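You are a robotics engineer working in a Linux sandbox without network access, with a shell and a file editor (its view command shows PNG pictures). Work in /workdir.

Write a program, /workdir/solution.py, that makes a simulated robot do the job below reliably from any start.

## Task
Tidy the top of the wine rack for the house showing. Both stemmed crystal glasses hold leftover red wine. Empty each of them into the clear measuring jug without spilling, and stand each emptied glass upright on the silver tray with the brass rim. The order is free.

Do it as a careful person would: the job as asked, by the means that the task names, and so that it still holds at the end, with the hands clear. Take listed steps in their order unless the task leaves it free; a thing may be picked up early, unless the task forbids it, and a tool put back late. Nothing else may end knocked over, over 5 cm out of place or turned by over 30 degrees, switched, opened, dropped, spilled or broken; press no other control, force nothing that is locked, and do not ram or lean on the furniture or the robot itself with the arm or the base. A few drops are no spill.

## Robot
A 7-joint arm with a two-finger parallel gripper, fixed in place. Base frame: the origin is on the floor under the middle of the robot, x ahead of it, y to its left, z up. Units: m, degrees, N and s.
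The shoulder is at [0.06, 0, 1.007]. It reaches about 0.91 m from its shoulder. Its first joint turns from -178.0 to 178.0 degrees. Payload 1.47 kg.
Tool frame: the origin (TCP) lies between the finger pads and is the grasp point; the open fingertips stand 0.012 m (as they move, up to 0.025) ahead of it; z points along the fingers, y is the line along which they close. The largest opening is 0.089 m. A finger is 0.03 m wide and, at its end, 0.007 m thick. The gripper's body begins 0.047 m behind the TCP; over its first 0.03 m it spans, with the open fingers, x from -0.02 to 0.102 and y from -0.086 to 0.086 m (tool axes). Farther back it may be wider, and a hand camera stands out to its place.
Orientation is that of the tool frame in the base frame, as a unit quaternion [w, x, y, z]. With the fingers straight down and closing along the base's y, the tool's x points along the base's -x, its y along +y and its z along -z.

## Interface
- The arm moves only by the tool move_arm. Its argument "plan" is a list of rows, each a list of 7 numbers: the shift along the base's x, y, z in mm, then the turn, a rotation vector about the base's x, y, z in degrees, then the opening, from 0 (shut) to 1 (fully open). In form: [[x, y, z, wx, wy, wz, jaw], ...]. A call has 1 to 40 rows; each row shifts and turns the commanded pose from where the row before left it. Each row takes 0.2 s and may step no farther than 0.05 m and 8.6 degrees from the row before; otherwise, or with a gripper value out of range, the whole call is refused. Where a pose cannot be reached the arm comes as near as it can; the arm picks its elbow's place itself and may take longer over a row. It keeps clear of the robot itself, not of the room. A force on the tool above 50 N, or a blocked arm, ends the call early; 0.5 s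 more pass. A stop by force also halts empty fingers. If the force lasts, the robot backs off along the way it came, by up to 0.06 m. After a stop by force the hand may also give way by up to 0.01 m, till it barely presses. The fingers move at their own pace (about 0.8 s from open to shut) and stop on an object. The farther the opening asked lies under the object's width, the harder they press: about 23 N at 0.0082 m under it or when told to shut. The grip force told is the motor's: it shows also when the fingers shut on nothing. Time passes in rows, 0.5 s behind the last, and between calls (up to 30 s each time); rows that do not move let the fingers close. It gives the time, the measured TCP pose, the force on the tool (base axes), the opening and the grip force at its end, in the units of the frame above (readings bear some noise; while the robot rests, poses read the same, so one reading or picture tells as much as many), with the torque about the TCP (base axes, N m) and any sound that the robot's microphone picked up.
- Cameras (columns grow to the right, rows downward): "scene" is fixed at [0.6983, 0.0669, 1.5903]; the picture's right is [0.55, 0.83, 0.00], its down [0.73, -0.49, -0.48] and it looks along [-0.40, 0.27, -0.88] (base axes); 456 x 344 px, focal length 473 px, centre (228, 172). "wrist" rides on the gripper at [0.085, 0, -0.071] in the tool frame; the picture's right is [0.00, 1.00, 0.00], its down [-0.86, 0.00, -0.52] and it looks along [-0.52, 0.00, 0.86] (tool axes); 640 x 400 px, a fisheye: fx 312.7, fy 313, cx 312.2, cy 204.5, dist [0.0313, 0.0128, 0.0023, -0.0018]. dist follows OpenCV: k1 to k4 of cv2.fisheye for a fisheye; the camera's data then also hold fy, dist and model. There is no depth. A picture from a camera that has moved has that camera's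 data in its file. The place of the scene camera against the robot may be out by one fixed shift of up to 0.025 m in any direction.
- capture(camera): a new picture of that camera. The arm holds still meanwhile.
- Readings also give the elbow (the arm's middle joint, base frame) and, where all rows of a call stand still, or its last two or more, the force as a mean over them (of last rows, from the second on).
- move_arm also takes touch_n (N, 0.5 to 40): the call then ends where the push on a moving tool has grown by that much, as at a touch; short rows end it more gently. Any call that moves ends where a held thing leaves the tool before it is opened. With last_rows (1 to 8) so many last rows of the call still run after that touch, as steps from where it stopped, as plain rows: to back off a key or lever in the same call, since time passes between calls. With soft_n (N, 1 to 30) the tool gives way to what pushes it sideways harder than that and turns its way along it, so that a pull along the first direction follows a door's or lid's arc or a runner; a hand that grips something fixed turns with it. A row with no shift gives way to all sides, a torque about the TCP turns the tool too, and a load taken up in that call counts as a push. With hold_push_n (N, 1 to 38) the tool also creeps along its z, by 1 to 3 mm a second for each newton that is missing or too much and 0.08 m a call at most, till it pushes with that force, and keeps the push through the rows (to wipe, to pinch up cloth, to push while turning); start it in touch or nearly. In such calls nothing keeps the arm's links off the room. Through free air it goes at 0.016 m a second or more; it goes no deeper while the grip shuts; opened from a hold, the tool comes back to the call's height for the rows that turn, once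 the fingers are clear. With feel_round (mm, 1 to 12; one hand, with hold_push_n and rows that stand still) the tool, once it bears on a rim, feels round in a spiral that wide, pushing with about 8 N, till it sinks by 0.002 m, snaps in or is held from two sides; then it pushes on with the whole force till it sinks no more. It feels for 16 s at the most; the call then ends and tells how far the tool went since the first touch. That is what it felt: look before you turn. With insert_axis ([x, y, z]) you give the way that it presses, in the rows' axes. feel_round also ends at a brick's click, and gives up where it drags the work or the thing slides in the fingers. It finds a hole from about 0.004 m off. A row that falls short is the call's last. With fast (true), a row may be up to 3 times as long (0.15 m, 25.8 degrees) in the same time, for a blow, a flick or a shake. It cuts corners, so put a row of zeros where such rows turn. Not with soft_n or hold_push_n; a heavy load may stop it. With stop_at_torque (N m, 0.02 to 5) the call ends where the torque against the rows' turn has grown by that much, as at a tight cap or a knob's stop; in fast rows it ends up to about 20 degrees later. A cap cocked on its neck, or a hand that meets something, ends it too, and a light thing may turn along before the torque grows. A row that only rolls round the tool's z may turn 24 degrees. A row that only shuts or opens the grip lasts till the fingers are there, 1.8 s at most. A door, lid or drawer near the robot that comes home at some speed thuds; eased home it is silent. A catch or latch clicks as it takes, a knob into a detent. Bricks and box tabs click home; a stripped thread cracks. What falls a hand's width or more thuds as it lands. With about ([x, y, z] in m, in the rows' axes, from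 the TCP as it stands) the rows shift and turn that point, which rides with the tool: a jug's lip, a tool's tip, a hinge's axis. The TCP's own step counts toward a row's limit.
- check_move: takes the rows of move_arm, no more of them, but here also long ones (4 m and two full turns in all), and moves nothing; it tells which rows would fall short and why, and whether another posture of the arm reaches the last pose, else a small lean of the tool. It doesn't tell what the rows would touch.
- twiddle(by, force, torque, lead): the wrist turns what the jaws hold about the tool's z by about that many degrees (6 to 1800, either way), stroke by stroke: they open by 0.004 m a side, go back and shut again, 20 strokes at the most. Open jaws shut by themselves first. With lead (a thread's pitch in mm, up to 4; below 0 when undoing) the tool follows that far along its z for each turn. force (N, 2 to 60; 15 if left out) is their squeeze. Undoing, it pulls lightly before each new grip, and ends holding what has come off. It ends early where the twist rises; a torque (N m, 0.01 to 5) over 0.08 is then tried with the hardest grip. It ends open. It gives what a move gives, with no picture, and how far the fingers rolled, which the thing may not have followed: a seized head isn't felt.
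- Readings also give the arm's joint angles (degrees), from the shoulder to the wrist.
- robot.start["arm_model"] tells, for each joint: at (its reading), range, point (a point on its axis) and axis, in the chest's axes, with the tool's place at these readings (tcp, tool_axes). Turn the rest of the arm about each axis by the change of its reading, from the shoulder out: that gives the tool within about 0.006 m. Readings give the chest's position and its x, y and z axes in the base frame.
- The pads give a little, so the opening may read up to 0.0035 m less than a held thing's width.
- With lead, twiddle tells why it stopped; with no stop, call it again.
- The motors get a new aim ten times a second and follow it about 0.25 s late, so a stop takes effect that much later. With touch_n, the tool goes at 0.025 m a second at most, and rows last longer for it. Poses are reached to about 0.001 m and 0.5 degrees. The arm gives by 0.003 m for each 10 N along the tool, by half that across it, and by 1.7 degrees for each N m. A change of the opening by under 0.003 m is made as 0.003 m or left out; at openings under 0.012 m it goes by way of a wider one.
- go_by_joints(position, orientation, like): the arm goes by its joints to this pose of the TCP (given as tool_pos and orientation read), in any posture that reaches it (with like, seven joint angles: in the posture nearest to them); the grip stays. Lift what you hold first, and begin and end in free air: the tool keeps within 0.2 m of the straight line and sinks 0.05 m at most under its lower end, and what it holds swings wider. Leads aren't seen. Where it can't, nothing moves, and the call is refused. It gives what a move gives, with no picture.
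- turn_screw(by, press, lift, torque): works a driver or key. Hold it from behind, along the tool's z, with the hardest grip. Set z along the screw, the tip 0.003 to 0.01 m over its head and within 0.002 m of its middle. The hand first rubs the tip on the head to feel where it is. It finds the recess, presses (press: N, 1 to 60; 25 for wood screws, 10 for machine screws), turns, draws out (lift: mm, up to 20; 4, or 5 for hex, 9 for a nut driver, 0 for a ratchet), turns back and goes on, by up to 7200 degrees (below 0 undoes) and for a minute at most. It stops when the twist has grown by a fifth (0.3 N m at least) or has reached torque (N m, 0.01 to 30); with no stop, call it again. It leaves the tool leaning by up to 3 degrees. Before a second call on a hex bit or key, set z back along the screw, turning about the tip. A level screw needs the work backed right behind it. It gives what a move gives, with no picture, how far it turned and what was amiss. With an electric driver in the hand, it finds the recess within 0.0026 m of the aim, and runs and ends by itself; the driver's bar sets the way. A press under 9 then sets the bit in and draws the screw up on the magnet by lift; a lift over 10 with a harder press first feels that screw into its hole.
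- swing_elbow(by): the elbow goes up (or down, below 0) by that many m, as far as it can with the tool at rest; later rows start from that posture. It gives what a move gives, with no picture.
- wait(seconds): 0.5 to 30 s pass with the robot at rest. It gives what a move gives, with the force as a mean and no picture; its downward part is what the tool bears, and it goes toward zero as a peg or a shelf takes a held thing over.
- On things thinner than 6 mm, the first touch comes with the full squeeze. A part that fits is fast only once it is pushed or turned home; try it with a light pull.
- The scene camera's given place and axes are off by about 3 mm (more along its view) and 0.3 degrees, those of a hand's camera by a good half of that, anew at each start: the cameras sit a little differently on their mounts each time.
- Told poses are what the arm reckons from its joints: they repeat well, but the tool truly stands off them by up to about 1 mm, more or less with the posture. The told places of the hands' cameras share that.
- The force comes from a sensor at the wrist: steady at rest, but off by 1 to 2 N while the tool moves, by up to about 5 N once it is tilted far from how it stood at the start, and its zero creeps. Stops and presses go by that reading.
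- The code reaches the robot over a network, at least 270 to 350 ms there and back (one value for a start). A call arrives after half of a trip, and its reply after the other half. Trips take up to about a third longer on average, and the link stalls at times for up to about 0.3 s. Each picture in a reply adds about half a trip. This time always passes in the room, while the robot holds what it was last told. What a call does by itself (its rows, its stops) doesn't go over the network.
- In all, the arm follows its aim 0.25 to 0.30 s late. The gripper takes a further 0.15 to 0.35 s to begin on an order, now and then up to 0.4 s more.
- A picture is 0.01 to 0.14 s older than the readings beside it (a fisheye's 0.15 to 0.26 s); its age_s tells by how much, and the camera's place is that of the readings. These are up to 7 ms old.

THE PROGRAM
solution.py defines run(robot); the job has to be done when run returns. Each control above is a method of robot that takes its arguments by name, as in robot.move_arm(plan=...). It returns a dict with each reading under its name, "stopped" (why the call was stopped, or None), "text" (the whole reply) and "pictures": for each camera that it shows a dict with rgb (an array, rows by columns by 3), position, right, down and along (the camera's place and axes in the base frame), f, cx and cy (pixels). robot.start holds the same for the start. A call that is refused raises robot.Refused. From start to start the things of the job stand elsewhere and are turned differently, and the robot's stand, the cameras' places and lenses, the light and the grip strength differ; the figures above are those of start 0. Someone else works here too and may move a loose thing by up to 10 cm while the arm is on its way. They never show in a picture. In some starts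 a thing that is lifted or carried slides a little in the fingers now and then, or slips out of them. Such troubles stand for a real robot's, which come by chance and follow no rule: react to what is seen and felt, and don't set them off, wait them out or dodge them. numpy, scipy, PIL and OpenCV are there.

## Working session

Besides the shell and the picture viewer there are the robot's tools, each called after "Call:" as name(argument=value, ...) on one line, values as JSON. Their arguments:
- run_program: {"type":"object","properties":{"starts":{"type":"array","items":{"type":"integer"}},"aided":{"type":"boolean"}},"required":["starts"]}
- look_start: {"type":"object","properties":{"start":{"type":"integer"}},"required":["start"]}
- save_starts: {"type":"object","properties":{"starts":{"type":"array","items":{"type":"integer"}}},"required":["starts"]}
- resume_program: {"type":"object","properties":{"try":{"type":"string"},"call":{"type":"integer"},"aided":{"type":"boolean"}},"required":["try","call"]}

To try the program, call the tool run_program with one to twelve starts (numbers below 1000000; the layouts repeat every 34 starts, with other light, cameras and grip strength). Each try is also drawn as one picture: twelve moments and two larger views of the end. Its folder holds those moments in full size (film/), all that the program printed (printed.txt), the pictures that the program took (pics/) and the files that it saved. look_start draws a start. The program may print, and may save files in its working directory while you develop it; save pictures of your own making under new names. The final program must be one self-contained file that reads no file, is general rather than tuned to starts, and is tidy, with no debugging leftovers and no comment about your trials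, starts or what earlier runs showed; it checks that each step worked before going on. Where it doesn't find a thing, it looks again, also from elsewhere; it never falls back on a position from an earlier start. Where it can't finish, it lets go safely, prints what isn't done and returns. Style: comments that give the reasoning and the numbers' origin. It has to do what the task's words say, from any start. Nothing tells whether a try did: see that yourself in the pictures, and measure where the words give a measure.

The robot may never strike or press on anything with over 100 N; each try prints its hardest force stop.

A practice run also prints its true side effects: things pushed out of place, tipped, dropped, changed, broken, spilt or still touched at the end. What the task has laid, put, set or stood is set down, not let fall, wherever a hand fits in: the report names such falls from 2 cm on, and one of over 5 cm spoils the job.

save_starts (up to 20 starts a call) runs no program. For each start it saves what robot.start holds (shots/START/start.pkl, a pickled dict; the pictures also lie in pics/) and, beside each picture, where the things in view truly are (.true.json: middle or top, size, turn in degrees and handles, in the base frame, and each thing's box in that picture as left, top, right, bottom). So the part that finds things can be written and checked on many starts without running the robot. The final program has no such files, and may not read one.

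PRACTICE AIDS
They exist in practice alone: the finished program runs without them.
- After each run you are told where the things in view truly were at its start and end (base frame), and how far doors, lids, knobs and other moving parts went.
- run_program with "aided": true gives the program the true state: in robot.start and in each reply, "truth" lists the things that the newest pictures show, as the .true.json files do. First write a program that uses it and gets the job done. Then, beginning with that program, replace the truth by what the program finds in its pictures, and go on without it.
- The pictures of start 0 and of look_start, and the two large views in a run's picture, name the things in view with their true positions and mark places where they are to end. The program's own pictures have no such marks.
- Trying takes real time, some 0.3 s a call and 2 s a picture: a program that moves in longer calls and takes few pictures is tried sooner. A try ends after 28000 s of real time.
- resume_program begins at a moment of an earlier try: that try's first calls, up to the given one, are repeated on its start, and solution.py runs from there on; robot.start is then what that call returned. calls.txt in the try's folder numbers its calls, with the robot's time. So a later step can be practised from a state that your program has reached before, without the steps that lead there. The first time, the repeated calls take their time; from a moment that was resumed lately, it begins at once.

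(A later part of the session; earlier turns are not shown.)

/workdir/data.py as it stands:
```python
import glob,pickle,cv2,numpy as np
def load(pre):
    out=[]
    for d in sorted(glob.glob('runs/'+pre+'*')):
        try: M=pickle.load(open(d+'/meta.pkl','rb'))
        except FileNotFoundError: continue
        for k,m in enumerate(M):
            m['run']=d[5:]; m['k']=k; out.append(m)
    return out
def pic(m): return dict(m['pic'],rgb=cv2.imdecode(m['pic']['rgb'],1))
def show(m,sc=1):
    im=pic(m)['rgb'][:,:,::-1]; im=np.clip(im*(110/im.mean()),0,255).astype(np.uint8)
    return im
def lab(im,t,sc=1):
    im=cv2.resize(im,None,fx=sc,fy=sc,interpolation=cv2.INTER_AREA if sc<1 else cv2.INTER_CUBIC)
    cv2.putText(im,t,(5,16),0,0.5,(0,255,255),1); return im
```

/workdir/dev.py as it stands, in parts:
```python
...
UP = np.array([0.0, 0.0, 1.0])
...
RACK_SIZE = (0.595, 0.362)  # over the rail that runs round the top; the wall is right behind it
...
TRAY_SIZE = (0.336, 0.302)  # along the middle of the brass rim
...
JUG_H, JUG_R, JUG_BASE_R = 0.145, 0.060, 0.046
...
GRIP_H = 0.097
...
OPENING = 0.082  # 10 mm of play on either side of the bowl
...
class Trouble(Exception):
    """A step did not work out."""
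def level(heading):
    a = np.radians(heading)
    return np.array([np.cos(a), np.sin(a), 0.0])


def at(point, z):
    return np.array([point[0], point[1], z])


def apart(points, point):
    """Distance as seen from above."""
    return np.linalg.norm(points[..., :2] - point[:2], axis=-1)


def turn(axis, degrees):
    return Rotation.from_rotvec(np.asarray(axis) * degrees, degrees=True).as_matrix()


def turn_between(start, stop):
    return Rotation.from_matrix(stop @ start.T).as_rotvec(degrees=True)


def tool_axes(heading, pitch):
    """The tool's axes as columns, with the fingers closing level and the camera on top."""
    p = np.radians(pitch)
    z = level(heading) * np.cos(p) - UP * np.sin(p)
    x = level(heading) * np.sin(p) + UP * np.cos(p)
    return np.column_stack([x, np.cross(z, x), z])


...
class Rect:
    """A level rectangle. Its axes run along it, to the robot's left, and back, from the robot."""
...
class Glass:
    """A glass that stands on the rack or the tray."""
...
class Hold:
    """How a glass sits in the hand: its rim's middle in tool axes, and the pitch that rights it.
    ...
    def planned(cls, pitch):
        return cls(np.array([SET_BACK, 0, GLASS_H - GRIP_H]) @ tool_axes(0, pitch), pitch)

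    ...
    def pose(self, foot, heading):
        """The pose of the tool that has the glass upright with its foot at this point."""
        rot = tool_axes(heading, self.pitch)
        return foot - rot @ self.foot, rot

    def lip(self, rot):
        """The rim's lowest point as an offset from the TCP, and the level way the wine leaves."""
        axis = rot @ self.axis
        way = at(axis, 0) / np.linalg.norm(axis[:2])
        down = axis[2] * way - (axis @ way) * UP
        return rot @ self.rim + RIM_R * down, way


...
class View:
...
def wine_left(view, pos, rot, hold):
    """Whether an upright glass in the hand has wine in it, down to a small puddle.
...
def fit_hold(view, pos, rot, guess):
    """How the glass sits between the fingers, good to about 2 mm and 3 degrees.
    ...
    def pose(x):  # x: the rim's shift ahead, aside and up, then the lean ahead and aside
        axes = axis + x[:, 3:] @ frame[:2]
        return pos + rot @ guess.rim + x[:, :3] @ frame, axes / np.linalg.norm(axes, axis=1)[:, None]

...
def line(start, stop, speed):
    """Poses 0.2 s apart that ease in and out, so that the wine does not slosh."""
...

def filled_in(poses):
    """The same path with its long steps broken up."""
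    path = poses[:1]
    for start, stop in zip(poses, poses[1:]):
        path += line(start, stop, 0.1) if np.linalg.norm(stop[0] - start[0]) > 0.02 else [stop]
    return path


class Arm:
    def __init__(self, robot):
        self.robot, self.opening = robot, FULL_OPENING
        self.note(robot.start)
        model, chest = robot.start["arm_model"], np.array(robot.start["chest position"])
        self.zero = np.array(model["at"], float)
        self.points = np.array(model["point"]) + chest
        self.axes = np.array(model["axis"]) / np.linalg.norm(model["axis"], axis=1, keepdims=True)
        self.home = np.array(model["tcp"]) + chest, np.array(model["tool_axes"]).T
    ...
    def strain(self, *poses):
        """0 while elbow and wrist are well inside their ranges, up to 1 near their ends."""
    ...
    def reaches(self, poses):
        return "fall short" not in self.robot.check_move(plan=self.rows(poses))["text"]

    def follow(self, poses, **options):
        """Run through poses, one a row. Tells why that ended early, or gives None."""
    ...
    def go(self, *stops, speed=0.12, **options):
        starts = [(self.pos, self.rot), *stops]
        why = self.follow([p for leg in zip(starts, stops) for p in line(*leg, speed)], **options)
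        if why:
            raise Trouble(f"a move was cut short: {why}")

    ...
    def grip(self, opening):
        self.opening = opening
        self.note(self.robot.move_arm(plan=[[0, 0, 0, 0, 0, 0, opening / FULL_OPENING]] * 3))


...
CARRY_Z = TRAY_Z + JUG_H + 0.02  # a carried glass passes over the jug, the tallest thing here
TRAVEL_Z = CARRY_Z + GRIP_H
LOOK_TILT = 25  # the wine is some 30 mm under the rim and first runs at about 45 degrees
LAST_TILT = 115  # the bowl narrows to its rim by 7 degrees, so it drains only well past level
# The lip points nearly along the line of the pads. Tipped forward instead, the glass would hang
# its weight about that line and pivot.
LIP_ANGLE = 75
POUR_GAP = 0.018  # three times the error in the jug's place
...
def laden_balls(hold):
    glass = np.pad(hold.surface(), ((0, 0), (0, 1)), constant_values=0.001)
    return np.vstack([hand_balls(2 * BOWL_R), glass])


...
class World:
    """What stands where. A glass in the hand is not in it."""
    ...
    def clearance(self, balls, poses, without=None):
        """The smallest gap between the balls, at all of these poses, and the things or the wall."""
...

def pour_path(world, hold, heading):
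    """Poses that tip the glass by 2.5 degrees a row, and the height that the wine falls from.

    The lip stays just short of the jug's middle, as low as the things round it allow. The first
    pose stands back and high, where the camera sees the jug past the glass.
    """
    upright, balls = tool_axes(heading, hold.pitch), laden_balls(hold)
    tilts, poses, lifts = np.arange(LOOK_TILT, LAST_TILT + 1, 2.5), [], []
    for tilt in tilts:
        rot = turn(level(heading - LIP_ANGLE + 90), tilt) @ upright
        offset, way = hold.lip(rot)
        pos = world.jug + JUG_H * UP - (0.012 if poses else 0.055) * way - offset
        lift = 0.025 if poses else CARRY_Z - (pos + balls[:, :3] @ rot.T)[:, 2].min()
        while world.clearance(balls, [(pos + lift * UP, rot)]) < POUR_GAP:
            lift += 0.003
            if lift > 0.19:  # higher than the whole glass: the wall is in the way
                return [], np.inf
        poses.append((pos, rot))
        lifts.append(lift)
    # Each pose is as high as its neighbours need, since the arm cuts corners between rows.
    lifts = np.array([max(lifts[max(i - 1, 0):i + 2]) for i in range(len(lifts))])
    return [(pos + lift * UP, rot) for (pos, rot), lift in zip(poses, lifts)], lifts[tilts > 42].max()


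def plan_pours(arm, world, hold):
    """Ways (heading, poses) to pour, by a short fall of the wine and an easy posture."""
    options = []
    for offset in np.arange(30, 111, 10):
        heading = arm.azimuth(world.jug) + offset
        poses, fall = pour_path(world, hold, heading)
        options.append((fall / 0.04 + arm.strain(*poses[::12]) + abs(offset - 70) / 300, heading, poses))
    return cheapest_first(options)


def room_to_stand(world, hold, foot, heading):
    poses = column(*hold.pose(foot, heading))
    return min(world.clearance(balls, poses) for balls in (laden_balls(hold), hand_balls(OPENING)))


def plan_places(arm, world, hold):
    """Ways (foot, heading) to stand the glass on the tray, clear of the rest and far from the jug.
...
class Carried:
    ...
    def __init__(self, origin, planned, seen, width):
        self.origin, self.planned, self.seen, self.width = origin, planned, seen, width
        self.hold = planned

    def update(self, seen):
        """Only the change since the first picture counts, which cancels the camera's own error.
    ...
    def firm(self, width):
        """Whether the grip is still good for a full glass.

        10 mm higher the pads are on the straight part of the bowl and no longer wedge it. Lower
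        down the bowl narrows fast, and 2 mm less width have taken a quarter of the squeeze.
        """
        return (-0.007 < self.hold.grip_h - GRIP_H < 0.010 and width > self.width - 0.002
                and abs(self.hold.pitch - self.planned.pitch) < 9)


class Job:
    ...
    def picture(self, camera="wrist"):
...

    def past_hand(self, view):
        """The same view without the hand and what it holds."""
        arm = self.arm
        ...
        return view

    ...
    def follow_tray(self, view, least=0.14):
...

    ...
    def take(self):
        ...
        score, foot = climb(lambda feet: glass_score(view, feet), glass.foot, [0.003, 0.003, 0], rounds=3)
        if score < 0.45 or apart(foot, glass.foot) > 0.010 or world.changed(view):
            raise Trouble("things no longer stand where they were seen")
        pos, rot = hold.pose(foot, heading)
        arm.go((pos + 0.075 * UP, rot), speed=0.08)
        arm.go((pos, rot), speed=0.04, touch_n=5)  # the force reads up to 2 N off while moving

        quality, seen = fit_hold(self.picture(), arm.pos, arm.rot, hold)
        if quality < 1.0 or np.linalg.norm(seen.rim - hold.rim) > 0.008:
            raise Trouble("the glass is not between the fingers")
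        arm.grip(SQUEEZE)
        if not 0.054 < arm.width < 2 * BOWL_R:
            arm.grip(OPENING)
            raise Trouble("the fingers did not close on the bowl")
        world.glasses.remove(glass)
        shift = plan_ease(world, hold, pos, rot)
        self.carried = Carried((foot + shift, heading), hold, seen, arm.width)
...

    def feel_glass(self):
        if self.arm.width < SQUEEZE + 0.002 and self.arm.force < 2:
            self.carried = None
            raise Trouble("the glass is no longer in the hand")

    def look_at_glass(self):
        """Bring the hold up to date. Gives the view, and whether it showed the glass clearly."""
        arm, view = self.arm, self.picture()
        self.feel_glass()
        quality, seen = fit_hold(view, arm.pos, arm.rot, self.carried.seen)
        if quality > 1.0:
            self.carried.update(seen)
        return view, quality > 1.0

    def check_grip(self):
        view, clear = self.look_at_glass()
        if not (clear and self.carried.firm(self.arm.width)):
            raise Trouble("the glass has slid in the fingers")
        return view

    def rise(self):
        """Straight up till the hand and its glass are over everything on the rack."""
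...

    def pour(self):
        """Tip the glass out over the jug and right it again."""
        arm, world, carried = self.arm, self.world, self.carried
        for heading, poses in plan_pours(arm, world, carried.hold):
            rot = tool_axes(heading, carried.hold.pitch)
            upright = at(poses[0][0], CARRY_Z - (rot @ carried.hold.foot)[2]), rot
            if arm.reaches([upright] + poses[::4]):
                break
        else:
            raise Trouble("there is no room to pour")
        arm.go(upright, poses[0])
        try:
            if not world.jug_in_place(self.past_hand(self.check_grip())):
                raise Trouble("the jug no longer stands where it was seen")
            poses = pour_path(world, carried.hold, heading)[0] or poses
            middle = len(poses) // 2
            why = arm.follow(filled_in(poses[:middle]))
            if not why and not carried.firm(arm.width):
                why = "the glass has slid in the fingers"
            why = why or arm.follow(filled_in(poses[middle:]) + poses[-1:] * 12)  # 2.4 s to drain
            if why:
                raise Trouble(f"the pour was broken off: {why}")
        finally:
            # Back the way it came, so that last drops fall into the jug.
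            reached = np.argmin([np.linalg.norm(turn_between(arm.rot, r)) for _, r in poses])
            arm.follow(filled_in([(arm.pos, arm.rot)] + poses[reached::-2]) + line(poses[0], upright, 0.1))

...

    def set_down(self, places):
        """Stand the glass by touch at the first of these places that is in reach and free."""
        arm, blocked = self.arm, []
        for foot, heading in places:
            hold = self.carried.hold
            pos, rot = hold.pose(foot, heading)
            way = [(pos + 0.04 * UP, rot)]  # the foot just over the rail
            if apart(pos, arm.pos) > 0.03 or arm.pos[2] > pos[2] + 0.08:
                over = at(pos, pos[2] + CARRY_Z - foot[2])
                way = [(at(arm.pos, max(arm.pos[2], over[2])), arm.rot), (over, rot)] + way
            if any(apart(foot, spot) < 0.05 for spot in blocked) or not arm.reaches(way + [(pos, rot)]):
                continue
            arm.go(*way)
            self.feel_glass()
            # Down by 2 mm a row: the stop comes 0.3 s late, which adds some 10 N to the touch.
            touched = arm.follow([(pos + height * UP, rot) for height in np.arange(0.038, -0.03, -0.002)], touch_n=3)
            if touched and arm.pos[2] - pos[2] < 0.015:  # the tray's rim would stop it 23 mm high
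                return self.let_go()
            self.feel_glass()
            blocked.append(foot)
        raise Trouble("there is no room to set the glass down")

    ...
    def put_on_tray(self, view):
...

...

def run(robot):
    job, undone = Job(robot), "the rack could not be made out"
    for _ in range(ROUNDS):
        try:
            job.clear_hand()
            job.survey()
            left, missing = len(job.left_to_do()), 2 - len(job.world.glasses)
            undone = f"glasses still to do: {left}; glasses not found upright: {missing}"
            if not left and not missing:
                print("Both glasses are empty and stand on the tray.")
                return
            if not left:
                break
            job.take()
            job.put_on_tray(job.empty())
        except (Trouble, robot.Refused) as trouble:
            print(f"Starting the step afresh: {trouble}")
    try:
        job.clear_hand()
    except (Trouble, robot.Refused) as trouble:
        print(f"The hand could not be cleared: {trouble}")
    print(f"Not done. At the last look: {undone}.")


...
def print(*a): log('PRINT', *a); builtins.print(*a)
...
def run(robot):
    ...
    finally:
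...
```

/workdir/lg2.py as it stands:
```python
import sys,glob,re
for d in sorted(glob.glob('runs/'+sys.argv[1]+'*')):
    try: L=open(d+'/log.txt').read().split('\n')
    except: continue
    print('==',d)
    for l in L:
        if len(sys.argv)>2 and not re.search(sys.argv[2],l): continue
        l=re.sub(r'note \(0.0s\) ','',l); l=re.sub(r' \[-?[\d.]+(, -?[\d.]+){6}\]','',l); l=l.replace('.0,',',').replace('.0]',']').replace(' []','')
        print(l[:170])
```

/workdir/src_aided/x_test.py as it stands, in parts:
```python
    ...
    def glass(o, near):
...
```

```bash
cd /workdir && python3 - <<'EOF'
p='src/d_arm.py'; s=open(p).read()
a=s.index('def filled_in('); b=s.index('class Arm:')
s=s[:a]+s[b:]
open(p,'w').write(s)

p='src/e_plan.py'; s=open(p).read()
a=s.index('LOOK_TILT = 25'); b=s.index('# The lip points')
s=s[:a]+'''# The glass's tilt in a pour, row by row. The wine is some 30 mm under the rim and first runs at
# about 45 degrees. From there the pace is brisk and even, since a trickle would cling to the glass
# and run down the stem. The bowl narrows to its rim by 7 degrees, so it drains only past level.
TILTS = np.r_[25, 26, 28, 30, 33, 36:117:4]
'''+s[b:]
a=s.index('def pour_path('); b=s.index('def plan_pours(')
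s=s[:a]+'''def pour_path(world, hold, heading):
    """The poses of a pour, and the height over the jug's rim that the wine falls from.

    The lip stays just short of the jug's middle, as low as the things round it allow. The first
    pose stands back at carrying height, where the camera sees the jug past the glass.
    """
    upright, balls = tool_axes(heading, hold.pitch), laden_balls(hold)
    poses, lifts = [], []
    for tilt in TILTS:
        rot = turn(level(heading - LIP_ANGLE + 90), tilt) @ upright
        offset, way = hold.lip(rot)
        pos = world.jug + JUG_H * UP - np.interp(tilt, (25, 36), (0.055, 0.012)) * way - offset
        lift = 0.025 if poses else CARRY_Z - (pos + balls[:, :3] @ rot.T)[:, 2].min()
        while world.clearance(balls, [(pos + lift * UP, rot)]) < POUR_GAP:
            lift += 0.003
            if lift > 0.19:  # higher than the whole glass: the wall is in the way
                return [], np.inf
        poses.append((pos, rot))
        lifts.append(lift)
    # The height changes by 16 mm a row at most, so that the way back can take two rows in one.
    rows = np.arange(len(TILTS))
    lifts = (np.array(lifts) - 0.016 * np.abs(rows[:, None] - rows)).max(axis=1)
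    return [(pos + lift * UP, rot) for (pos, rot), lift in zip(poses, lifts)], lifts[TILTS > 42].max()


'''+s[b:]
s=s.replace("arm.strain(*poses[::12])","arm.strain(*poses[::5])")
open(p,'w').write(s)

p='src/f_job.py'; s=open(p).read()
s=s.replace('''        self.hold = planned
''','''        self.hold, self.full = planned, True
''')
s=s.replace('''        10 mm higher the pads are on the straight part of the bowl and no longer wedge it. Lower
        down the bowl narrows fast, and 2 mm less width have taken a quarter of the squeeze.''','''        Some 15 mm higher the pads pass the bowl's widest part. Lower down it narrows fast, and
        2 mm less width have taken a quarter of the squeeze.''').replace("GRIP_H < 0.010","GRIP_H < 0.014")
s=s.replace("np.linalg.norm(seen.rim - hold.rim) > 0.008","np.linalg.norm(seen.rim - hold.rim) > 0.010")
a=s.index('    def feel_glass('); b=s.index('    def check_grip(')
s=s[:a]+'''    def look_at_glass(self):
        """Bring the hold up to date. Gives the view, and whether it showed the glass clearly."""
        arm, carried, view = self.arm, self.carried, self.picture()
        quality, seen = fit_hold(view, arm.pos, arm.rot, carried.seen)
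        if quality > 1.0:
            carried.update(seen)
        # With no squeeze left, a glass that has ridden up still hangs in the fingers.
        if arm.force < 2 and not (quality > 1.0 and carried.hold.grip_h < GRIP_H):
            self.carried = None
            raise Trouble("the glass is no longer in the hand")
        return view, quality > 1.0

'''+s[b:]
a=s.index('            middle = len(poses)'); b=s.index('    def set_down(')
s=s[:a]+'''            # In one call, as a pause would let the wine trickle; then a second or two to drain.
            why = arm.follow(line((arm.pos, arm.rot), poses[0], 0.1) + poses[1:] + poses[-1:] * 4)
            if why:
                raise Trouble(f"the pour was broken off: {why}")
        finally:
            # Back the way it came, so that last drops fall into the jug.
            reached = np.argmin([np.linalg.norm(turn_between(arm.rot, r)) for _, r in poses])
            arm.follow(poses[reached::-2] + line(poses[0], upright, 0.1))

    def empty(self):
        """Pour till the bowl looks clean."""
        arm, view = self.arm, self.check_grip()
        for _ in range(3):
            if not wine_left(view, arm.pos, arm.rot, self.carried.hold):
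                break
            self.pour()
            view, _ = self.look_at_glass()
            self.follow_tray(self.past_hand(self.picture_again(view)), least=0.09)
        self.carried.full = False

'''+s[b:]
a=s.index('    def set_down('); b=s.index('def run(robot)')
s=s[:a]+'''    def set_down(self):
        """Stand the glass by touch: on the tray, or back where it stood if it is not yet empty."""
        arm, world, hold, origin = self.arm, self.world, self.carried.hold, self.carried.origin
        places, blocked = plan_places(arm, world, hold), []
        if room_to_stand(world, hold, *origin) > -0.003:
            places.insert(0 if self.carried.full else len(places), origin)
        for foot, heading in places:
            pos, rot = hold.pose(foot, heading)
            way = [(pos + 0.04 * UP, rot)]  # the foot just over the rail
            if apart(pos, arm.pos) > 0.03 or arm.pos[2] > pos[2] + 0.08:
                over = at(pos, pos[2] + CARRY_Z - foot[2])
                way = [(at(arm.pos, max(arm.pos[2], over[2])), arm.rot), (over, rot)] + way
            if any(apart(foot, spot) < 0.05 for spot in blocked) or not arm.reaches(way + [(pos, rot)]):
                continue
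            arm.go(*way)
            # Down by 2 mm a row: the stop comes 0.3 s late, which adds some 10 N to the touch.
            down = [(pos + height * UP, rot) for height in np.arange(0.038, -0.03, -0.002)]
            if not arm.follow(down, touch_n=3):
                raise Trouble("the glass did not touch down")
            if arm.pos[2] - pos[2] < 0.015:  # the tray's rim would stop it 23 mm high
                return self.let_go()
            blocked.append(foot)
        raise Trouble("there is no room to set the glass down")

    def let_go(self):
        for _ in range(3):  # the fingers may be slow to begin
            if self.arm.width < OPENING - 0.004:
                self.arm.grip(OPENING)
        self.carried = None

    def clear_hand(self):
        """Set down a glass that is still held, and rise with open fingers."""
        if self.carried:
            self.look_at_glass()
            self.set_down()
        self.let_go()
        self.rise()


'''+s[b:]
s=s.replace("            job.put_on_tray(job.empty())\n","            job.empty()\n            job.set_down()\n")
s=s.replace("            self.follow_tray(self.past_hand(self.picture_again(view)), least=0.09)\n        self.carried.full = False","        self.carried.full = False\n        self.follow_tray(self.past_hand(view), least=0.09)  # the hand hides part of the rim")
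open(p,'w').write(s)
EOF
./mk.sh a_ b_ c_ d_ e_ f_ z_
python3 - <<'EOF'
from dev import *
from builtins import print
import pickle
class R: start=pickle.load(open('shots/11/start.pkl','rb'))
arm=Arm(R); w=World(Rect((0.41,0.445),135,RACK_SIZE),Rect((0.378,0.477),135,TRAY_SIZE)); w.jug=np.array([.62,.352,.735]); w.handles=[225]; w.glasses=[Glass(np.array([.479,.281,.735]),True)]
h=Hold.planned(25); hd,P=plan_pours(arm,w,h)[0]
print(hd,len(P))
for t,(p,r),(q,_) in zip(TILTS,P,[P[0]]+P): print(t,np.round((p+h.lip(r)[0]-w.jug-JUG_H*UP)*1e3),round(1e3*np.linalg.norm(p-q)))
EOF
```

```text
72.1330171094707 26
25 [-55.   3. 151.] 0
26 [-51.   3. 135.] 16
28 [-43.   2. 119.] 16
30 [-35.   2. 103.] 16
33 [-24.   1.  97.] 11
36 [-12.   1.  81.] 17
40 [-12.   1.  82.] 4
44 [-12.   1.  76.] 3
48 [-12.   1.  76.] 4
52 [-12.   1.  70.] 3
56 [-12.   1.  64.] 2
60 [-12.   1.  61.] 1
64 [-12.   1.  58.] 1
68 [-12.   1.  58.] 4
72 [-12.   1.  55.] 1
76 [-12.   1.  55.] 4
80 [-12.   1.  55.] 4
84 [-12.   1.  52.] 2
88 [-12.   1.  52.] 4
92 [-12.   1.  49.] 2
96 [-12.   1.  49.] 4
100 [-12.   1.  46.] 2
104 [-12.   1.  43.] 3
108 [-12.   1.  43.] 4
112 [-12.   1.  40.] 3
116 [-12.   1.  40.] 4
```

Call:
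run_program(starts=[11,17,20,3,2,18,19,21], aided=true)

```text
start 11: the program ran to its end; ended at 172 s after 64 calls; force stops 0; side effects: crystal glass tipped; crystal glass was dropped, not set down; picture: runs/015_start11/film.png
truly, at the start (base frame, m): crystal wine glass middle [0.499, 0.194, 0.804], turned 135.0 degrees; measuring jug middle [0.612, 0.343, 0.807], turned -135.0 degrees; brass-rimmed tray top [0.378, 0.477, 0.74], turned 135.0 degrees; crystal wine glass middle [0.479, 0.281, 0.804], turned 152.0 degrees
truly, at the end (base frame, m): crystal wine glass middle [0.472, 0.387, 0.77], turned 67.0 degrees; measuring jug middle [0.612, 0.343, 0.807], turned -135.0 degrees; brass-rimmed tray top [0.378, 0.477, 0.74], turned 135.0 degrees; crystal wine glass middle [0.288, 0.486, 0.808], turned -142.0 degrees; brass-rimmed tray middle [0.378, 0.477, 0.75], turned 135.0 degrees
Starting the step afresh: the glass is no longer in the hand
Not done. At the last look: glasses still to do: 0; glasses not found upright: 1.

start 17: the program ran to its end; ended at 155 s after 56 calls; force stops 0; side effects: none; picture: runs/015_start17/film.png
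truly, at the start (base frame, m): crystal wine glass middle [0.525, 0.216, 0.804], turned -26.0 degrees; measuring jug middle [0.576, 0.374, 0.807], turned 132.0 degrees; brass-rimmed tray top [0.334, 0.522, 0.74], turned 135.0 degrees; crystal wine glass middle [0.435, 0.326, 0.804], turned 152.0 degrees
truly, at the end (base frame, m): crystal wine glass middle [0.25, 0.528, 0.808], turned -11.0 degrees; measuring jug middle [0.576, 0.374, 0.807], turned 132.0 degrees; brass-rimmed tray top [0.334, 0.522, 0.74], turned 135.0 degrees; crystal wine glass middle [0.334, 0.442, 0.808], turned 179.0 degrees
Both glasses are empty and stand on the tray.

start 20: the program ran to its end; ended at 153 s after 56 calls; force stops 0; side effects: none; picture: runs/015_start20/film.png
truly, at the start (base frame, m): crystal wine glass middle [0.505, 0.188, 0.804], turned 135.0 degrees; measuring jug middle [0.618, 0.337, 0.807], turned -135.0 degrees; brass-rimmed tray top [0.385, 0.471, 0.74], turned 135.0 degrees; crystal wine glass middle [0.486, 0.275, 0.804], turned 152.0 degrees
truly, at the end (base frame, m): crystal wine glass middle [0.341, 0.51, 0.808], turned 128.0 degrees; measuring jug middle [0.618, 0.337, 0.807], turned -135.0 degrees; brass-rimmed tray top [0.385, 0.471, 0.74], turned 135.0 degrees; crystal wine glass middle [0.386, 0.386, 0.808], turned -146.0 degrees; brass-rimmed tray middle [0.385, 0.471, 0.75], turned 135.0 degrees
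Both glasses are empty and stand on the tray.

start 3: the program ran to its end; ended at 158 s after 56 calls; force stops 0; side effects: none; picture: runs/015_start3/film.png
truly, at the start (base frame, m): crystal wine glass middle [0.57, 0.194, 0.804], turned 135.0 degrees; measuring jug middle [0.683, 0.343, 0.807], turned -135.0 degrees; brass-rimmed tray top [0.441, 0.499, 0.74], turned -46.0 degrees; crystal wine glass middle [0.551, 0.281, 0.804], turned 152.0 degrees
truly, at the end (base frame, m): crystal wine glass middle [0.356, 0.501, 0.808], turned 164.0 degrees; measuring jug middle [0.683, 0.343, 0.807], turned -135.0 degrees; brass-rimmed tray top [0.441, 0.499, 0.74], turned -46.0 degrees; crystal wine glass middle [0.439, 0.419, 0.808], turned -163.0 degrees
Both glasses are empty and stand on the tray.

start 2: the program ran to its end; ended at 154 s after 56 calls; force stops 0; side effects: none; picture: runs/015_start2/film.png
truly, at the start (base frame, m): crystal wine glass middle [0.47, 0.152, 0.804], turned 135.0 degrees; measuring jug middle [0.584, 0.301, 0.807], turned -135.0 degrees; brass-rimmed tray top [0.35, 0.435, 0.74], turned 135.0 degrees; crystal wine glass middle [0.451, 0.239, 0.804], turned 152.0 degrees
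truly, at the end (base frame, m): crystal wine glass middle [0.276, 0.437, 0.808], turned 179.0 degrees; measuring jug middle [0.584, 0.301, 0.807], turned -135.0 degrees; brass-rimmed tray top [0.35, 0.435, 0.74], turned 135.0 degrees; crystal wine glass middle [0.355, 0.357, 0.808], turned 175.0 degrees; brass-rimmed tray middle [0.35, 0.435, 0.75], turned 135.0 degrees
Both glasses are empty and stand on the tray.

start 18: the program ran to its end; ended at 159 s after 56 calls; force stops 0; side effects: none; picture: runs/015_start18/film.png
truly, at the start (base frame, m): crystal wine glass middle [0.544, 0.235, 0.804], turned -173.0 degrees; measuring jug middle [0.602, 0.39, 0.807], turned -135.0 degrees; brass-rimmed tray top [0.368, 0.524, 0.74], turned 135.0 degrees; crystal wine glass middle [0.47, 0.328, 0.804], turned 152.0 degrees
truly, at the end (base frame, m): crystal wine glass middle [0.285, 0.521, 0.808], turned -163.0 degrees; measuring jug middle [0.602, 0.39, 0.807], turned -135.0 degrees; brass-rimmed tray top [0.368, 0.524, 0.74], turned 135.0 degrees; crystal wine glass middle [0.375, 0.437, 0.808], turned -158.0 degrees
Both glasses are empty and stand on the tray.

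start 19: the program ran to its end; ended at 152 s after 56 calls; force stops 0; side effects: none; picture: runs/015_start19/film.png
truly, at the start (base frame, m): crystal wine glass middle [0.491, 0.132, 0.804], turned 135.0 degrees; measuring jug middle [0.604, 0.28, 0.807], turned -135.0 degrees; brass-rimmed tray top [0.371, 0.414, 0.74], turned 135.0 degrees; crystal wine glass middle [0.472, 0.218, 0.804], turned 152.0 degrees
truly, at the end (base frame, m): crystal wine glass middle [0.326, 0.458, 0.808], turned 133.0 degrees; measuring jug middle [0.604, 0.28, 0.807], turned -135.0 degrees; brass-rimmed tray top [0.371, 0.414, 0.74], turned 135.0 degrees; crystal wine glass middle [0.37, 0.333, 0.808], turned -154.0 degrees; brass-rimmed tray middle [0.371, 0.414, 0.75], turned 135.0 degrees
Both glasses are empty and stand on the tray.

start 21: the program ran to its end; ended at 154 s after 56 calls; force stops 0; side effects: none; picture: runs/015_start21/film.png
truly, at the start (base frame, m): crystal wine glass middle [0.626, 0.241, 0.804], turned -163.0 degrees; measuring jug middle [0.675, 0.392, 0.807], turned -135.0 degrees; brass-rimmed tray top [0.441, 0.526, 0.74], turned 135.0 degrees; crystal wine glass middle [0.542, 0.33, 0.804], turned 152.0 degrees
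truly, at the end (base frame, m): crystal wine glass middle [0.356, 0.526, 0.808], turned -155.0 degrees; measuring jug middle [0.675, 0.392, 0.807], turned -135.0 degrees; brass-rimmed tray top [0.441, 0.526, 0.74], turned 135.0 degrees; crystal wine glass middle [0.446, 0.44, 0.808], turned -153.0 degrees
Both glasses are empty and stand on the tray.
```

```bash
cd /workdir && python3 lg3.py 015 | grep -v ':$'; python3 lg2.py 015_start11 | sed -n '17,48p'; python3 t29.py 015
```

```text
015_start11
    grip t29 w571 f27: [call3 +16s up5 fw-4 w556 f17 tilt29] [call5 +29s up-33 fw32 w500 f0 tilt22] <<e glass is no longer in the hand>>
    grip t102 w580 f27: [call2 +8s up2 fw2 w575 f25 tilt1] [call6 +36s up2 fw2 w567 f24 tilt2] <<0; glasses not found upright: 1.>>
015_start17
015_start18
015_start19
    grip t100 w588 f27: [call4 +21s up1 fw0 w583 f27 tilt115]
015_start2
    grip t29 w575 f20: [call1 +4s up-4 fw-6 w589 f23 tilt5]
    grip t102 w589 f25: [call5 +26s up4 fw3 w564 f16 tilt1]
015_start20
015_start21
015_start3
    grip t29 w585 f20: [call5 +29s up3 fw3 w567 f21 tilt1]
    grip t103 w585 f25: [call4 +22s up2 fw1 w577 f23 tilt114] [call5 +27s up3 fw4 w567 f22 tilt1] [call6 +35s up5 fw3 w556 f15 tilt3]
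here_and_elsewhere (0.1s) jug_score 0.6557 0.5144
here_and_elsewhere (0.0s) glass_score 0.8739 0.436
here_and_elsewhere (0.0s) glass_score 0.8132 0.4066
changed (0.2s) False
  t20.6  [0.4977, 0.1877, 0.9079] [-0.3, 0.3, -0.2] 0.0819 0.0
  t25.3  [0.4984, 0.187, 0.8315] [-0.2, 0.1, -0.1] 0.0819 0.1 HELD [-22, 3, 17] 0
PIC 3 take HELD [-22, 3, 17] 0
fit_hold (1.0s) 1.4928 rim [1.8, -0.2, -0.8] dh -2.0 dpitch 0.1
  t29.5  [0.4979, 0.1867, 0.832] [0, 0.5, 0.5] 0.0571 27.6 HELD [-21, 1, 18] 1
plan_ease (0.0s) [0, 0.01, 0]
  t34.1  [0.4975, 0.1982, 0.8717] [-0.7, 0.3, -1.6] 0.0571 27.3 HELD [-22, 1, 18] 1
PIC 4 look_at_glass HELD [-22, 1, 18] 1
fit_hold (0.8s) 1.6094 rim [-0.1, -2.5, 0.3] dh 0.2 dpitch 0.0
  t38.8  [0.4976, 0.1987, 1.002] [-0.5, 0.1, -1.7] 0.0571 27.5 HELD [-21, 1, 18] 1
PIC 5 look_at_glass HELD [-22, 1, 19] 1
fit_hold (1.0s) 1.7803 rim [-0.6, -2.6, 0.5] dh 0.8 dpitch 0.2
wine_left (0.0s) True
plan_pours (0.5s) 3 72.2913
  t45.7  [0.5193, 0.3532, 1.0058] [-0.9, 0.2, -1.4] 0.0556 17.4 HELD [-18, -0, 12] 29
PIC 6 look_at_glass HELD [-18, -0, 12] 28
fit_hold (0.9s) 1.3662 rim [5.2, -0.6, -4.9] dh -6.2 dpitch 6.6
here_and_elsewhere (0.1s) jug_score 1.1681 0.5013
  t54.5  [0.5761, 0.3474, 0.9713] [-0.5, 0.4, -1] 0.0556 16.4 HELD [-19, -0, 12] 119
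  t59.3 stopped in row 20: the held thing left the tool; t [0.5191, 0.3543, 1.002] [-1.9, -0.3, 0.9] 0.05 0.4 HELD [-37, 3, 61] 22
PIC 7 look_at_glass ('cry', [0.466, 0.418, 0.799], 90) ('mea', [0.612, 0.343, 0.807], 0) ('cry', [0.479, 0.281, 0.804], 0)
fit_hold (0.8s) 0.802 rim [-34.3, -5.5, 8.3] dh 34.3 dpitch 6.2
PRINT Starting the step afresh: the glass is no longer in the hand
  t62.8  [0.5192, 0.3547, 1.0017] [-0.9, 0.1, 0.2] 0.0817 0.0
  t65.8  [0.3772, 0.267, 1.1162] [-0.4, -0.1, 0.3] 0.0817 0.0
PIC 8 survey ('cry', [0.472, 0.386, 0.77], 90) ('mea', [0.612, 0.343, 0.807], 0) ('cry', [0.479, 0.281, 0.804], 0)
find_tray (0.2s) 0.3254 [0.376, 0.48, 0] 135.0
find_rack (0.2s) 0.1517 [0.414, 0.454, 0] 135.5
```

View /workdir/v/a.png

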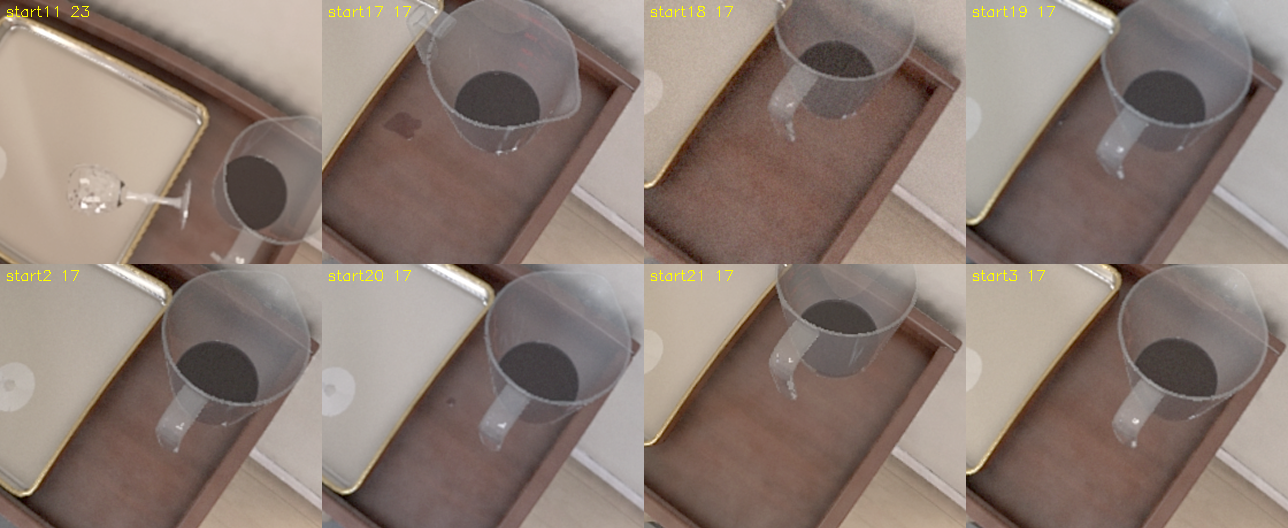

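```bash
cd /workdir && ls && cat mk.sh && cat src/a_base.py src/d_arm.py
```

```text
data.py
dev.py
dev_old.py
iktest.py
lg.py
lg2.py
lg3.py
lib.py
mk.sh
mont.py
mp.py
pics
runs
shots
show.py
solution.py
src
src_aided
start0
t1.py
t10.py
t11.py
t12.py
t13.py
t14.py
t15.py
t16.py
t17.py
t18.py
t19.py
t2.py
t20.py
t21.py
t22.py
t23.py
t24.py
t25.py
t26.py
t27.py
t28.py
t29.py
t3.py
t30.py
t4.py
t5.py
t6.py
t7.py
t8.py
t9.py
v
#!/bin/sh
cd /workdir; : > solution.py; first=1
for f in "$@"; do [ $first = 1 ] || printf '\n\n' >> solution.py; first=0; cat src/$f*.py >> solution.py; done
cp solution.py dev.py; python3 -c "import dev"
"""Empty both wine glasses into the measuring jug and stand them on the tray.

The job goes in rounds. A round looks over the rack with the hand camera, takes one glass by its
bowl, pours it out by rolling the hand over the jug and sets it down on the tray by touch. A step
that does not check out ends the round: the glass is put back, and the next round looks afresh.

Glasses and jug are clear and the cameras give no depth, so things are found by laying the
outlines of their known shapes over the edges in the pictures.

Units are metres and degrees, in the base frame unless said otherwise. A heading is an angle
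about the vertical, from the base's x; a pitch is how far the fingers point below level.
"""
import cv2
import numpy as np
from scipy.spatial.transform import Rotation

UP = np.array([0.0, 0.0, 1.0])

# Shapes of the things, measured off calibrated pictures. Names in _Z are heights over the floor,
# names in _H heights over the thing's own foot.
RACK_SIZE = (0.595, 0.362)  # over the rail that runs round the top; the wall is right behind it
TOP_Z, RAIL_Z, RAIL_WIDTH = 0.735, 0.766, 0.019
TRAY_SIZE = (0.336, 0.302)  # along the middle of the brass rim
TRAY_Z, TRAY_RIM_Z = 0.740, 0.7635
GLASS_H, RIM_R, BOWL_R, FOOT_R = 0.138, 0.028, 0.031, 0.0305
GLASS_PROFILE = [(0.0, FOOT_R), (0.043, 0.008), (0.071, 0.012), (0.083, 0.022), (0.097, 0.028),
                 (0.113, BOWL_R), (GLASS_H, RIM_R)]  # (height, radius)
JUG_H, JUG_R, JUG_BASE_R = 0.145, 0.060, 0.046
SPOUT_R, HANDLE_R, HANDLE_H = 0.073, 0.100, 0.133  # reach from the jug's axis; top of the handle

# The pads take the bowl below its widest part. There it widens upwards, so a glass that slips
# wedges itself tighter, and it still hangs from above its centre of mass.
GRIP_H = 0.097
SET_BACK = 0.004  # the pads reach farther ahead of the TCP than behind it
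FULL_OPENING = 0.089
OPENING = 0.082  # 10 mm of play on either side of the bowl
# 8 mm under the bowl's width gives about 23 N. Told to shut, the fingers would follow the taper
# and squeeze a sliding glass out upwards.
SQUEEZE = 0.050


class Trouble(Exception):
    """A step did not work out."""


def level(heading):
    a = np.radians(heading)
    return np.array([np.cos(a), np.sin(a), 0.0])


def at(point, z):
    return np.array([point[0], point[1], z])


def apart(points, point):
    """Distance as seen from above."""
    return np.linalg.norm(points[..., :2] - point[:2], axis=-1)


def turn(axis, degrees):
    return Rotation.from_rotvec(np.asarray(axis) * degrees, degrees=True).as_matrix()


def turn_between(start, stop):
    return Rotation.from_matrix(stop @ start.T).as_rotvec(degrees=True)


def tool_axes(heading, pitch):
    """The tool's axes as columns, with the fingers closing level and the camera on top."""
    p = np.radians(pitch)
    z = level(heading) * np.cos(p) - UP * np.sin(p)
    x = level(heading) * np.sin(p) + UP * np.cos(p)
    return np.column_stack([x, np.cross(z, x), z])


def ring(radius, n):
    a = np.linspace(0, 2 * np.pi, n, endpoint=False)
    return radius * np.column_stack([np.cos(a), np.sin(a), np.zeros(n)])


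class Rect:
    """A level rectangle. Its axes run along it, to the robot's left, and back, from the robot."""

    def __init__(self, centre, heading, size):
        self.centre, self.size = at(centre, 0.0), size
        if level(heading - 90) @ self.centre < 0:
            heading += 180
        self.heading = heading % 360
        self.along, self.back = level(heading), level(heading - 90)

    def point(self, along, back, z=0.0):
        return self.centre + along * self.along + back * self.back + z * UP

    def local(self, points):
        d = points - self.centre
        return d @ self.along, d @ self.back

    def margin(self, points):
        """How far inside the outline the points are; below zero outside."""
        a, b = self.local(points)
        return np.minimum(self.size[0] / 2 - np.abs(a), self.size[1] / 2 - np.abs(b))


class Glass:
    """A glass that stands on the rack or the tray."""

    def __init__(self, foot, full):
        self.foot, self.full = foot, full


class Hold:
    """How a glass sits in the hand: its rim's middle in tool axes, and the pitch that rights it.

    Between two flat pads it can only slide and pivot about the line along which they close.
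    """

    def __init__(self, rim, pitch):
        self.rim, self.pitch = rim, pitch
        self.axis = UP @ tool_axes(0, pitch)
        self.foot = rim - GLASS_H * self.axis
        self.grip_h = -self.foot @ self.axis

    @classmethod
    def planned(cls, pitch):
        return cls(np.array([SET_BACK, 0, GLASS_H - GRIP_H]) @ tool_axes(0, pitch), pitch)

    def surface(self):
        """Points on the glass, in tool axes."""
        points = np.vstack([ring(r, 12) + h * UP for h, r in GLASS_PROFILE])
        return points @ tool_axes(0, self.pitch) + self.foot

    def pose(self, foot, heading):
        """The pose of the tool that has the glass upright with its foot at this point."""
        rot = tool_axes(heading, self.pitch)
        return foot - rot @ self.foot, rot

    def lip(self, rot):
        """The rim's lowest point as an offset from the TCP, and the level way the wine leaves."""
        axis = rot @ self.axis
        way = at(axis, 0) / np.linalg.norm(axis[:2])
        down = axis[2] * way - (axis @ way) * UP
        return rot @ self.rim + RIM_R * down, way
# ---- The arm -----------------------------------------------------------------------------------
# A pose is a pair: the TCP's place and the tool's axes.

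def line(start, stop, speed):
    """Poses 0.2 s apart that ease in and out, so that the wine does not slosh."""
    shift, w = stop[0] - start[0], turn_between(start[1], stop[1])
    # Half a cosine peaks at pi/2 times its mean pace; a row may turn by 8.6 degrees.
    n = int(max(np.linalg.norm(shift) / (0.2 * speed), np.linalg.norm(w) / 8) * np.pi / 2) + 2
    shares = (1 - np.cos(np.pi * np.arange(1, n + 1) / n)) / 2
    return [(start[0] + share * shift, turn(w, share) @ start[1]) for share in shares]


class Arm:
    def __init__(self, robot):
        self.robot, self.opening = robot, FULL_OPENING
        self.note(robot.start)
        model, chest = robot.start["arm_model"], np.array(robot.start["chest position"])
        self.zero = np.array(model["at"], float)
        self.points = np.array(model["point"]) + chest
        self.axes = np.array(model["axis"]) / np.linalg.norm(model["axis"], axis=1, keepdims=True)
        self.home = np.array(model["tcp"]) + chest, np.array(model["tool_axes"]).T

    def note(self, reply):
        self.pos = np.array(reply["tool_pos"], float)
        self.rot = Rotation.from_quat(np.roll(reply["orientation"], -1)).as_matrix()
        self.width, self.force = reply["width"], reply["grasp_force"]
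        return reply

    def azimuth(self, point):
        x, y = point[:2] - self.points[0, :2]
        return np.degrees(np.arctan2(y, x))

    def forward(self, joints):
        """The tool's pose at these joint angles, and each joint's point and axis."""
        turns = Rotation.from_rotvec(self.axes * (joints - self.zero)[:, None], degrees=True)
        rot, shift, points, axes = np.eye(3), np.zeros(3), [], []
        for point, axis, r in zip(self.points, self.axes, turns.as_matrix()):
            points.append(rot @ point + shift)
            axes.append(rot @ axis)
            shift = shift + rot @ (point - r @ point)
            rot = rot @ r
        return rot @ self.home[0] + shift, rot @ self.home[1], np.array(points), np.array(axes)

    def posture(self, pos, rot):
        """Joint angles for a pose, with the elbow up and so clear of the rack; None if too far."""
        joints = np.array([self.azimuth(pos) - 15, 15, 0, 110, 55, 65, -110.0])
        free = [0, 1, 3, 4, 5, 6]  # the third joint would swing the elbow out
        for _ in range(25):
            p, r, points, axes = self.forward(joints)
            error = np.r_[pos - p, np.radians(turn_between(r, rot))]
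            if np.linalg.norm(error) < 1e-3:
                return joints
            jac = np.vstack([np.cross(axes, p - points).T, axes.T])[:, free]
            step = np.degrees(np.linalg.solve(jac.T @ jac + 1e-4 * np.eye(6), jac.T @ error))
            joints[free] += step * min(1, 20 / np.abs(step).max())
        return None

    def strain(self, *poses):
        """0 while elbow and wrist are well inside their ranges, up to 1 near their ends."""
        easy = {3: (65, 135, 30), 5: (45, 105, 30), 6: (-145, 145, 25)}  # low, high, slack
        worst = 0
        for pose in poses:
            joints = self.posture(*pose)
            if joints is None:
                return np.inf
            for i, (low, high, slack) in easy.items():
                worst = max(worst, (low - joints[i]) / slack, (joints[i] - high) / slack)
        return worst if worst < 1 else np.inf

    def rows(self, poses):
        jaw = self.opening / FULL_OPENING
        return [[*((stop[0] - start[0]) * 1000).tolist(), *turn_between(start[1], stop[1]).tolist(), jaw]
                for start, stop in zip([(self.pos, self.rot)] + poses, poses)]

    def reaches(self, poses):
        return "fall short" not in self.robot.check_move(plan=self.rows(poses))["text"]

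    def follow(self, poses, **options):
        """Run through poses, one a row. Tells why that ended early, or gives None."""
        for first in range(0, len(poses), 40):
            part = poses[first:first + 40]
            reply = self.note(self.robot.move_arm(plan=self.rows(part), **options))
            if reply["stopped"]:
                return reply["stopped"]
            miss = np.linalg.norm(self.pos - part[-1][0])
            if miss > 0.006:  # well over what the arm gives under a glass
                return f"the hand ended {miss * 1000:.0f} mm short"
        return None

    def go(self, *stops, speed=0.12, **options):
        starts = [(self.pos, self.rot), *stops]
        why = self.follow([p for leg in zip(starts, stops) for p in line(*leg, speed)], **options)
        if why:
            raise Trouble(f"a move was cut short: {why}")

    def jump(self, pos, rot):
        """Go through free air to a pose, and into the posture that the plans reckon with."""
        joints = self.posture(pos, rot)
        if joints is None:
            raise Trouble("a viewpoint is out of reach")
        quat = np.roll(Rotation.from_matrix(rot).as_quat(), 1)
        try:
            self.note(self.robot.go_by_joints(position=pos.tolist(), orientation=quat.tolist(),
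                                              like=joints.tolist()))
        except self.robot.Refused:
            self.go((pos, rot))

    def grip(self, opening):
        self.opening = opening
        self.note(self.robot.move_arm(plan=[[0, 0, 0, 0, 0, 0, opening / FULL_OPENING]] * 3))
```

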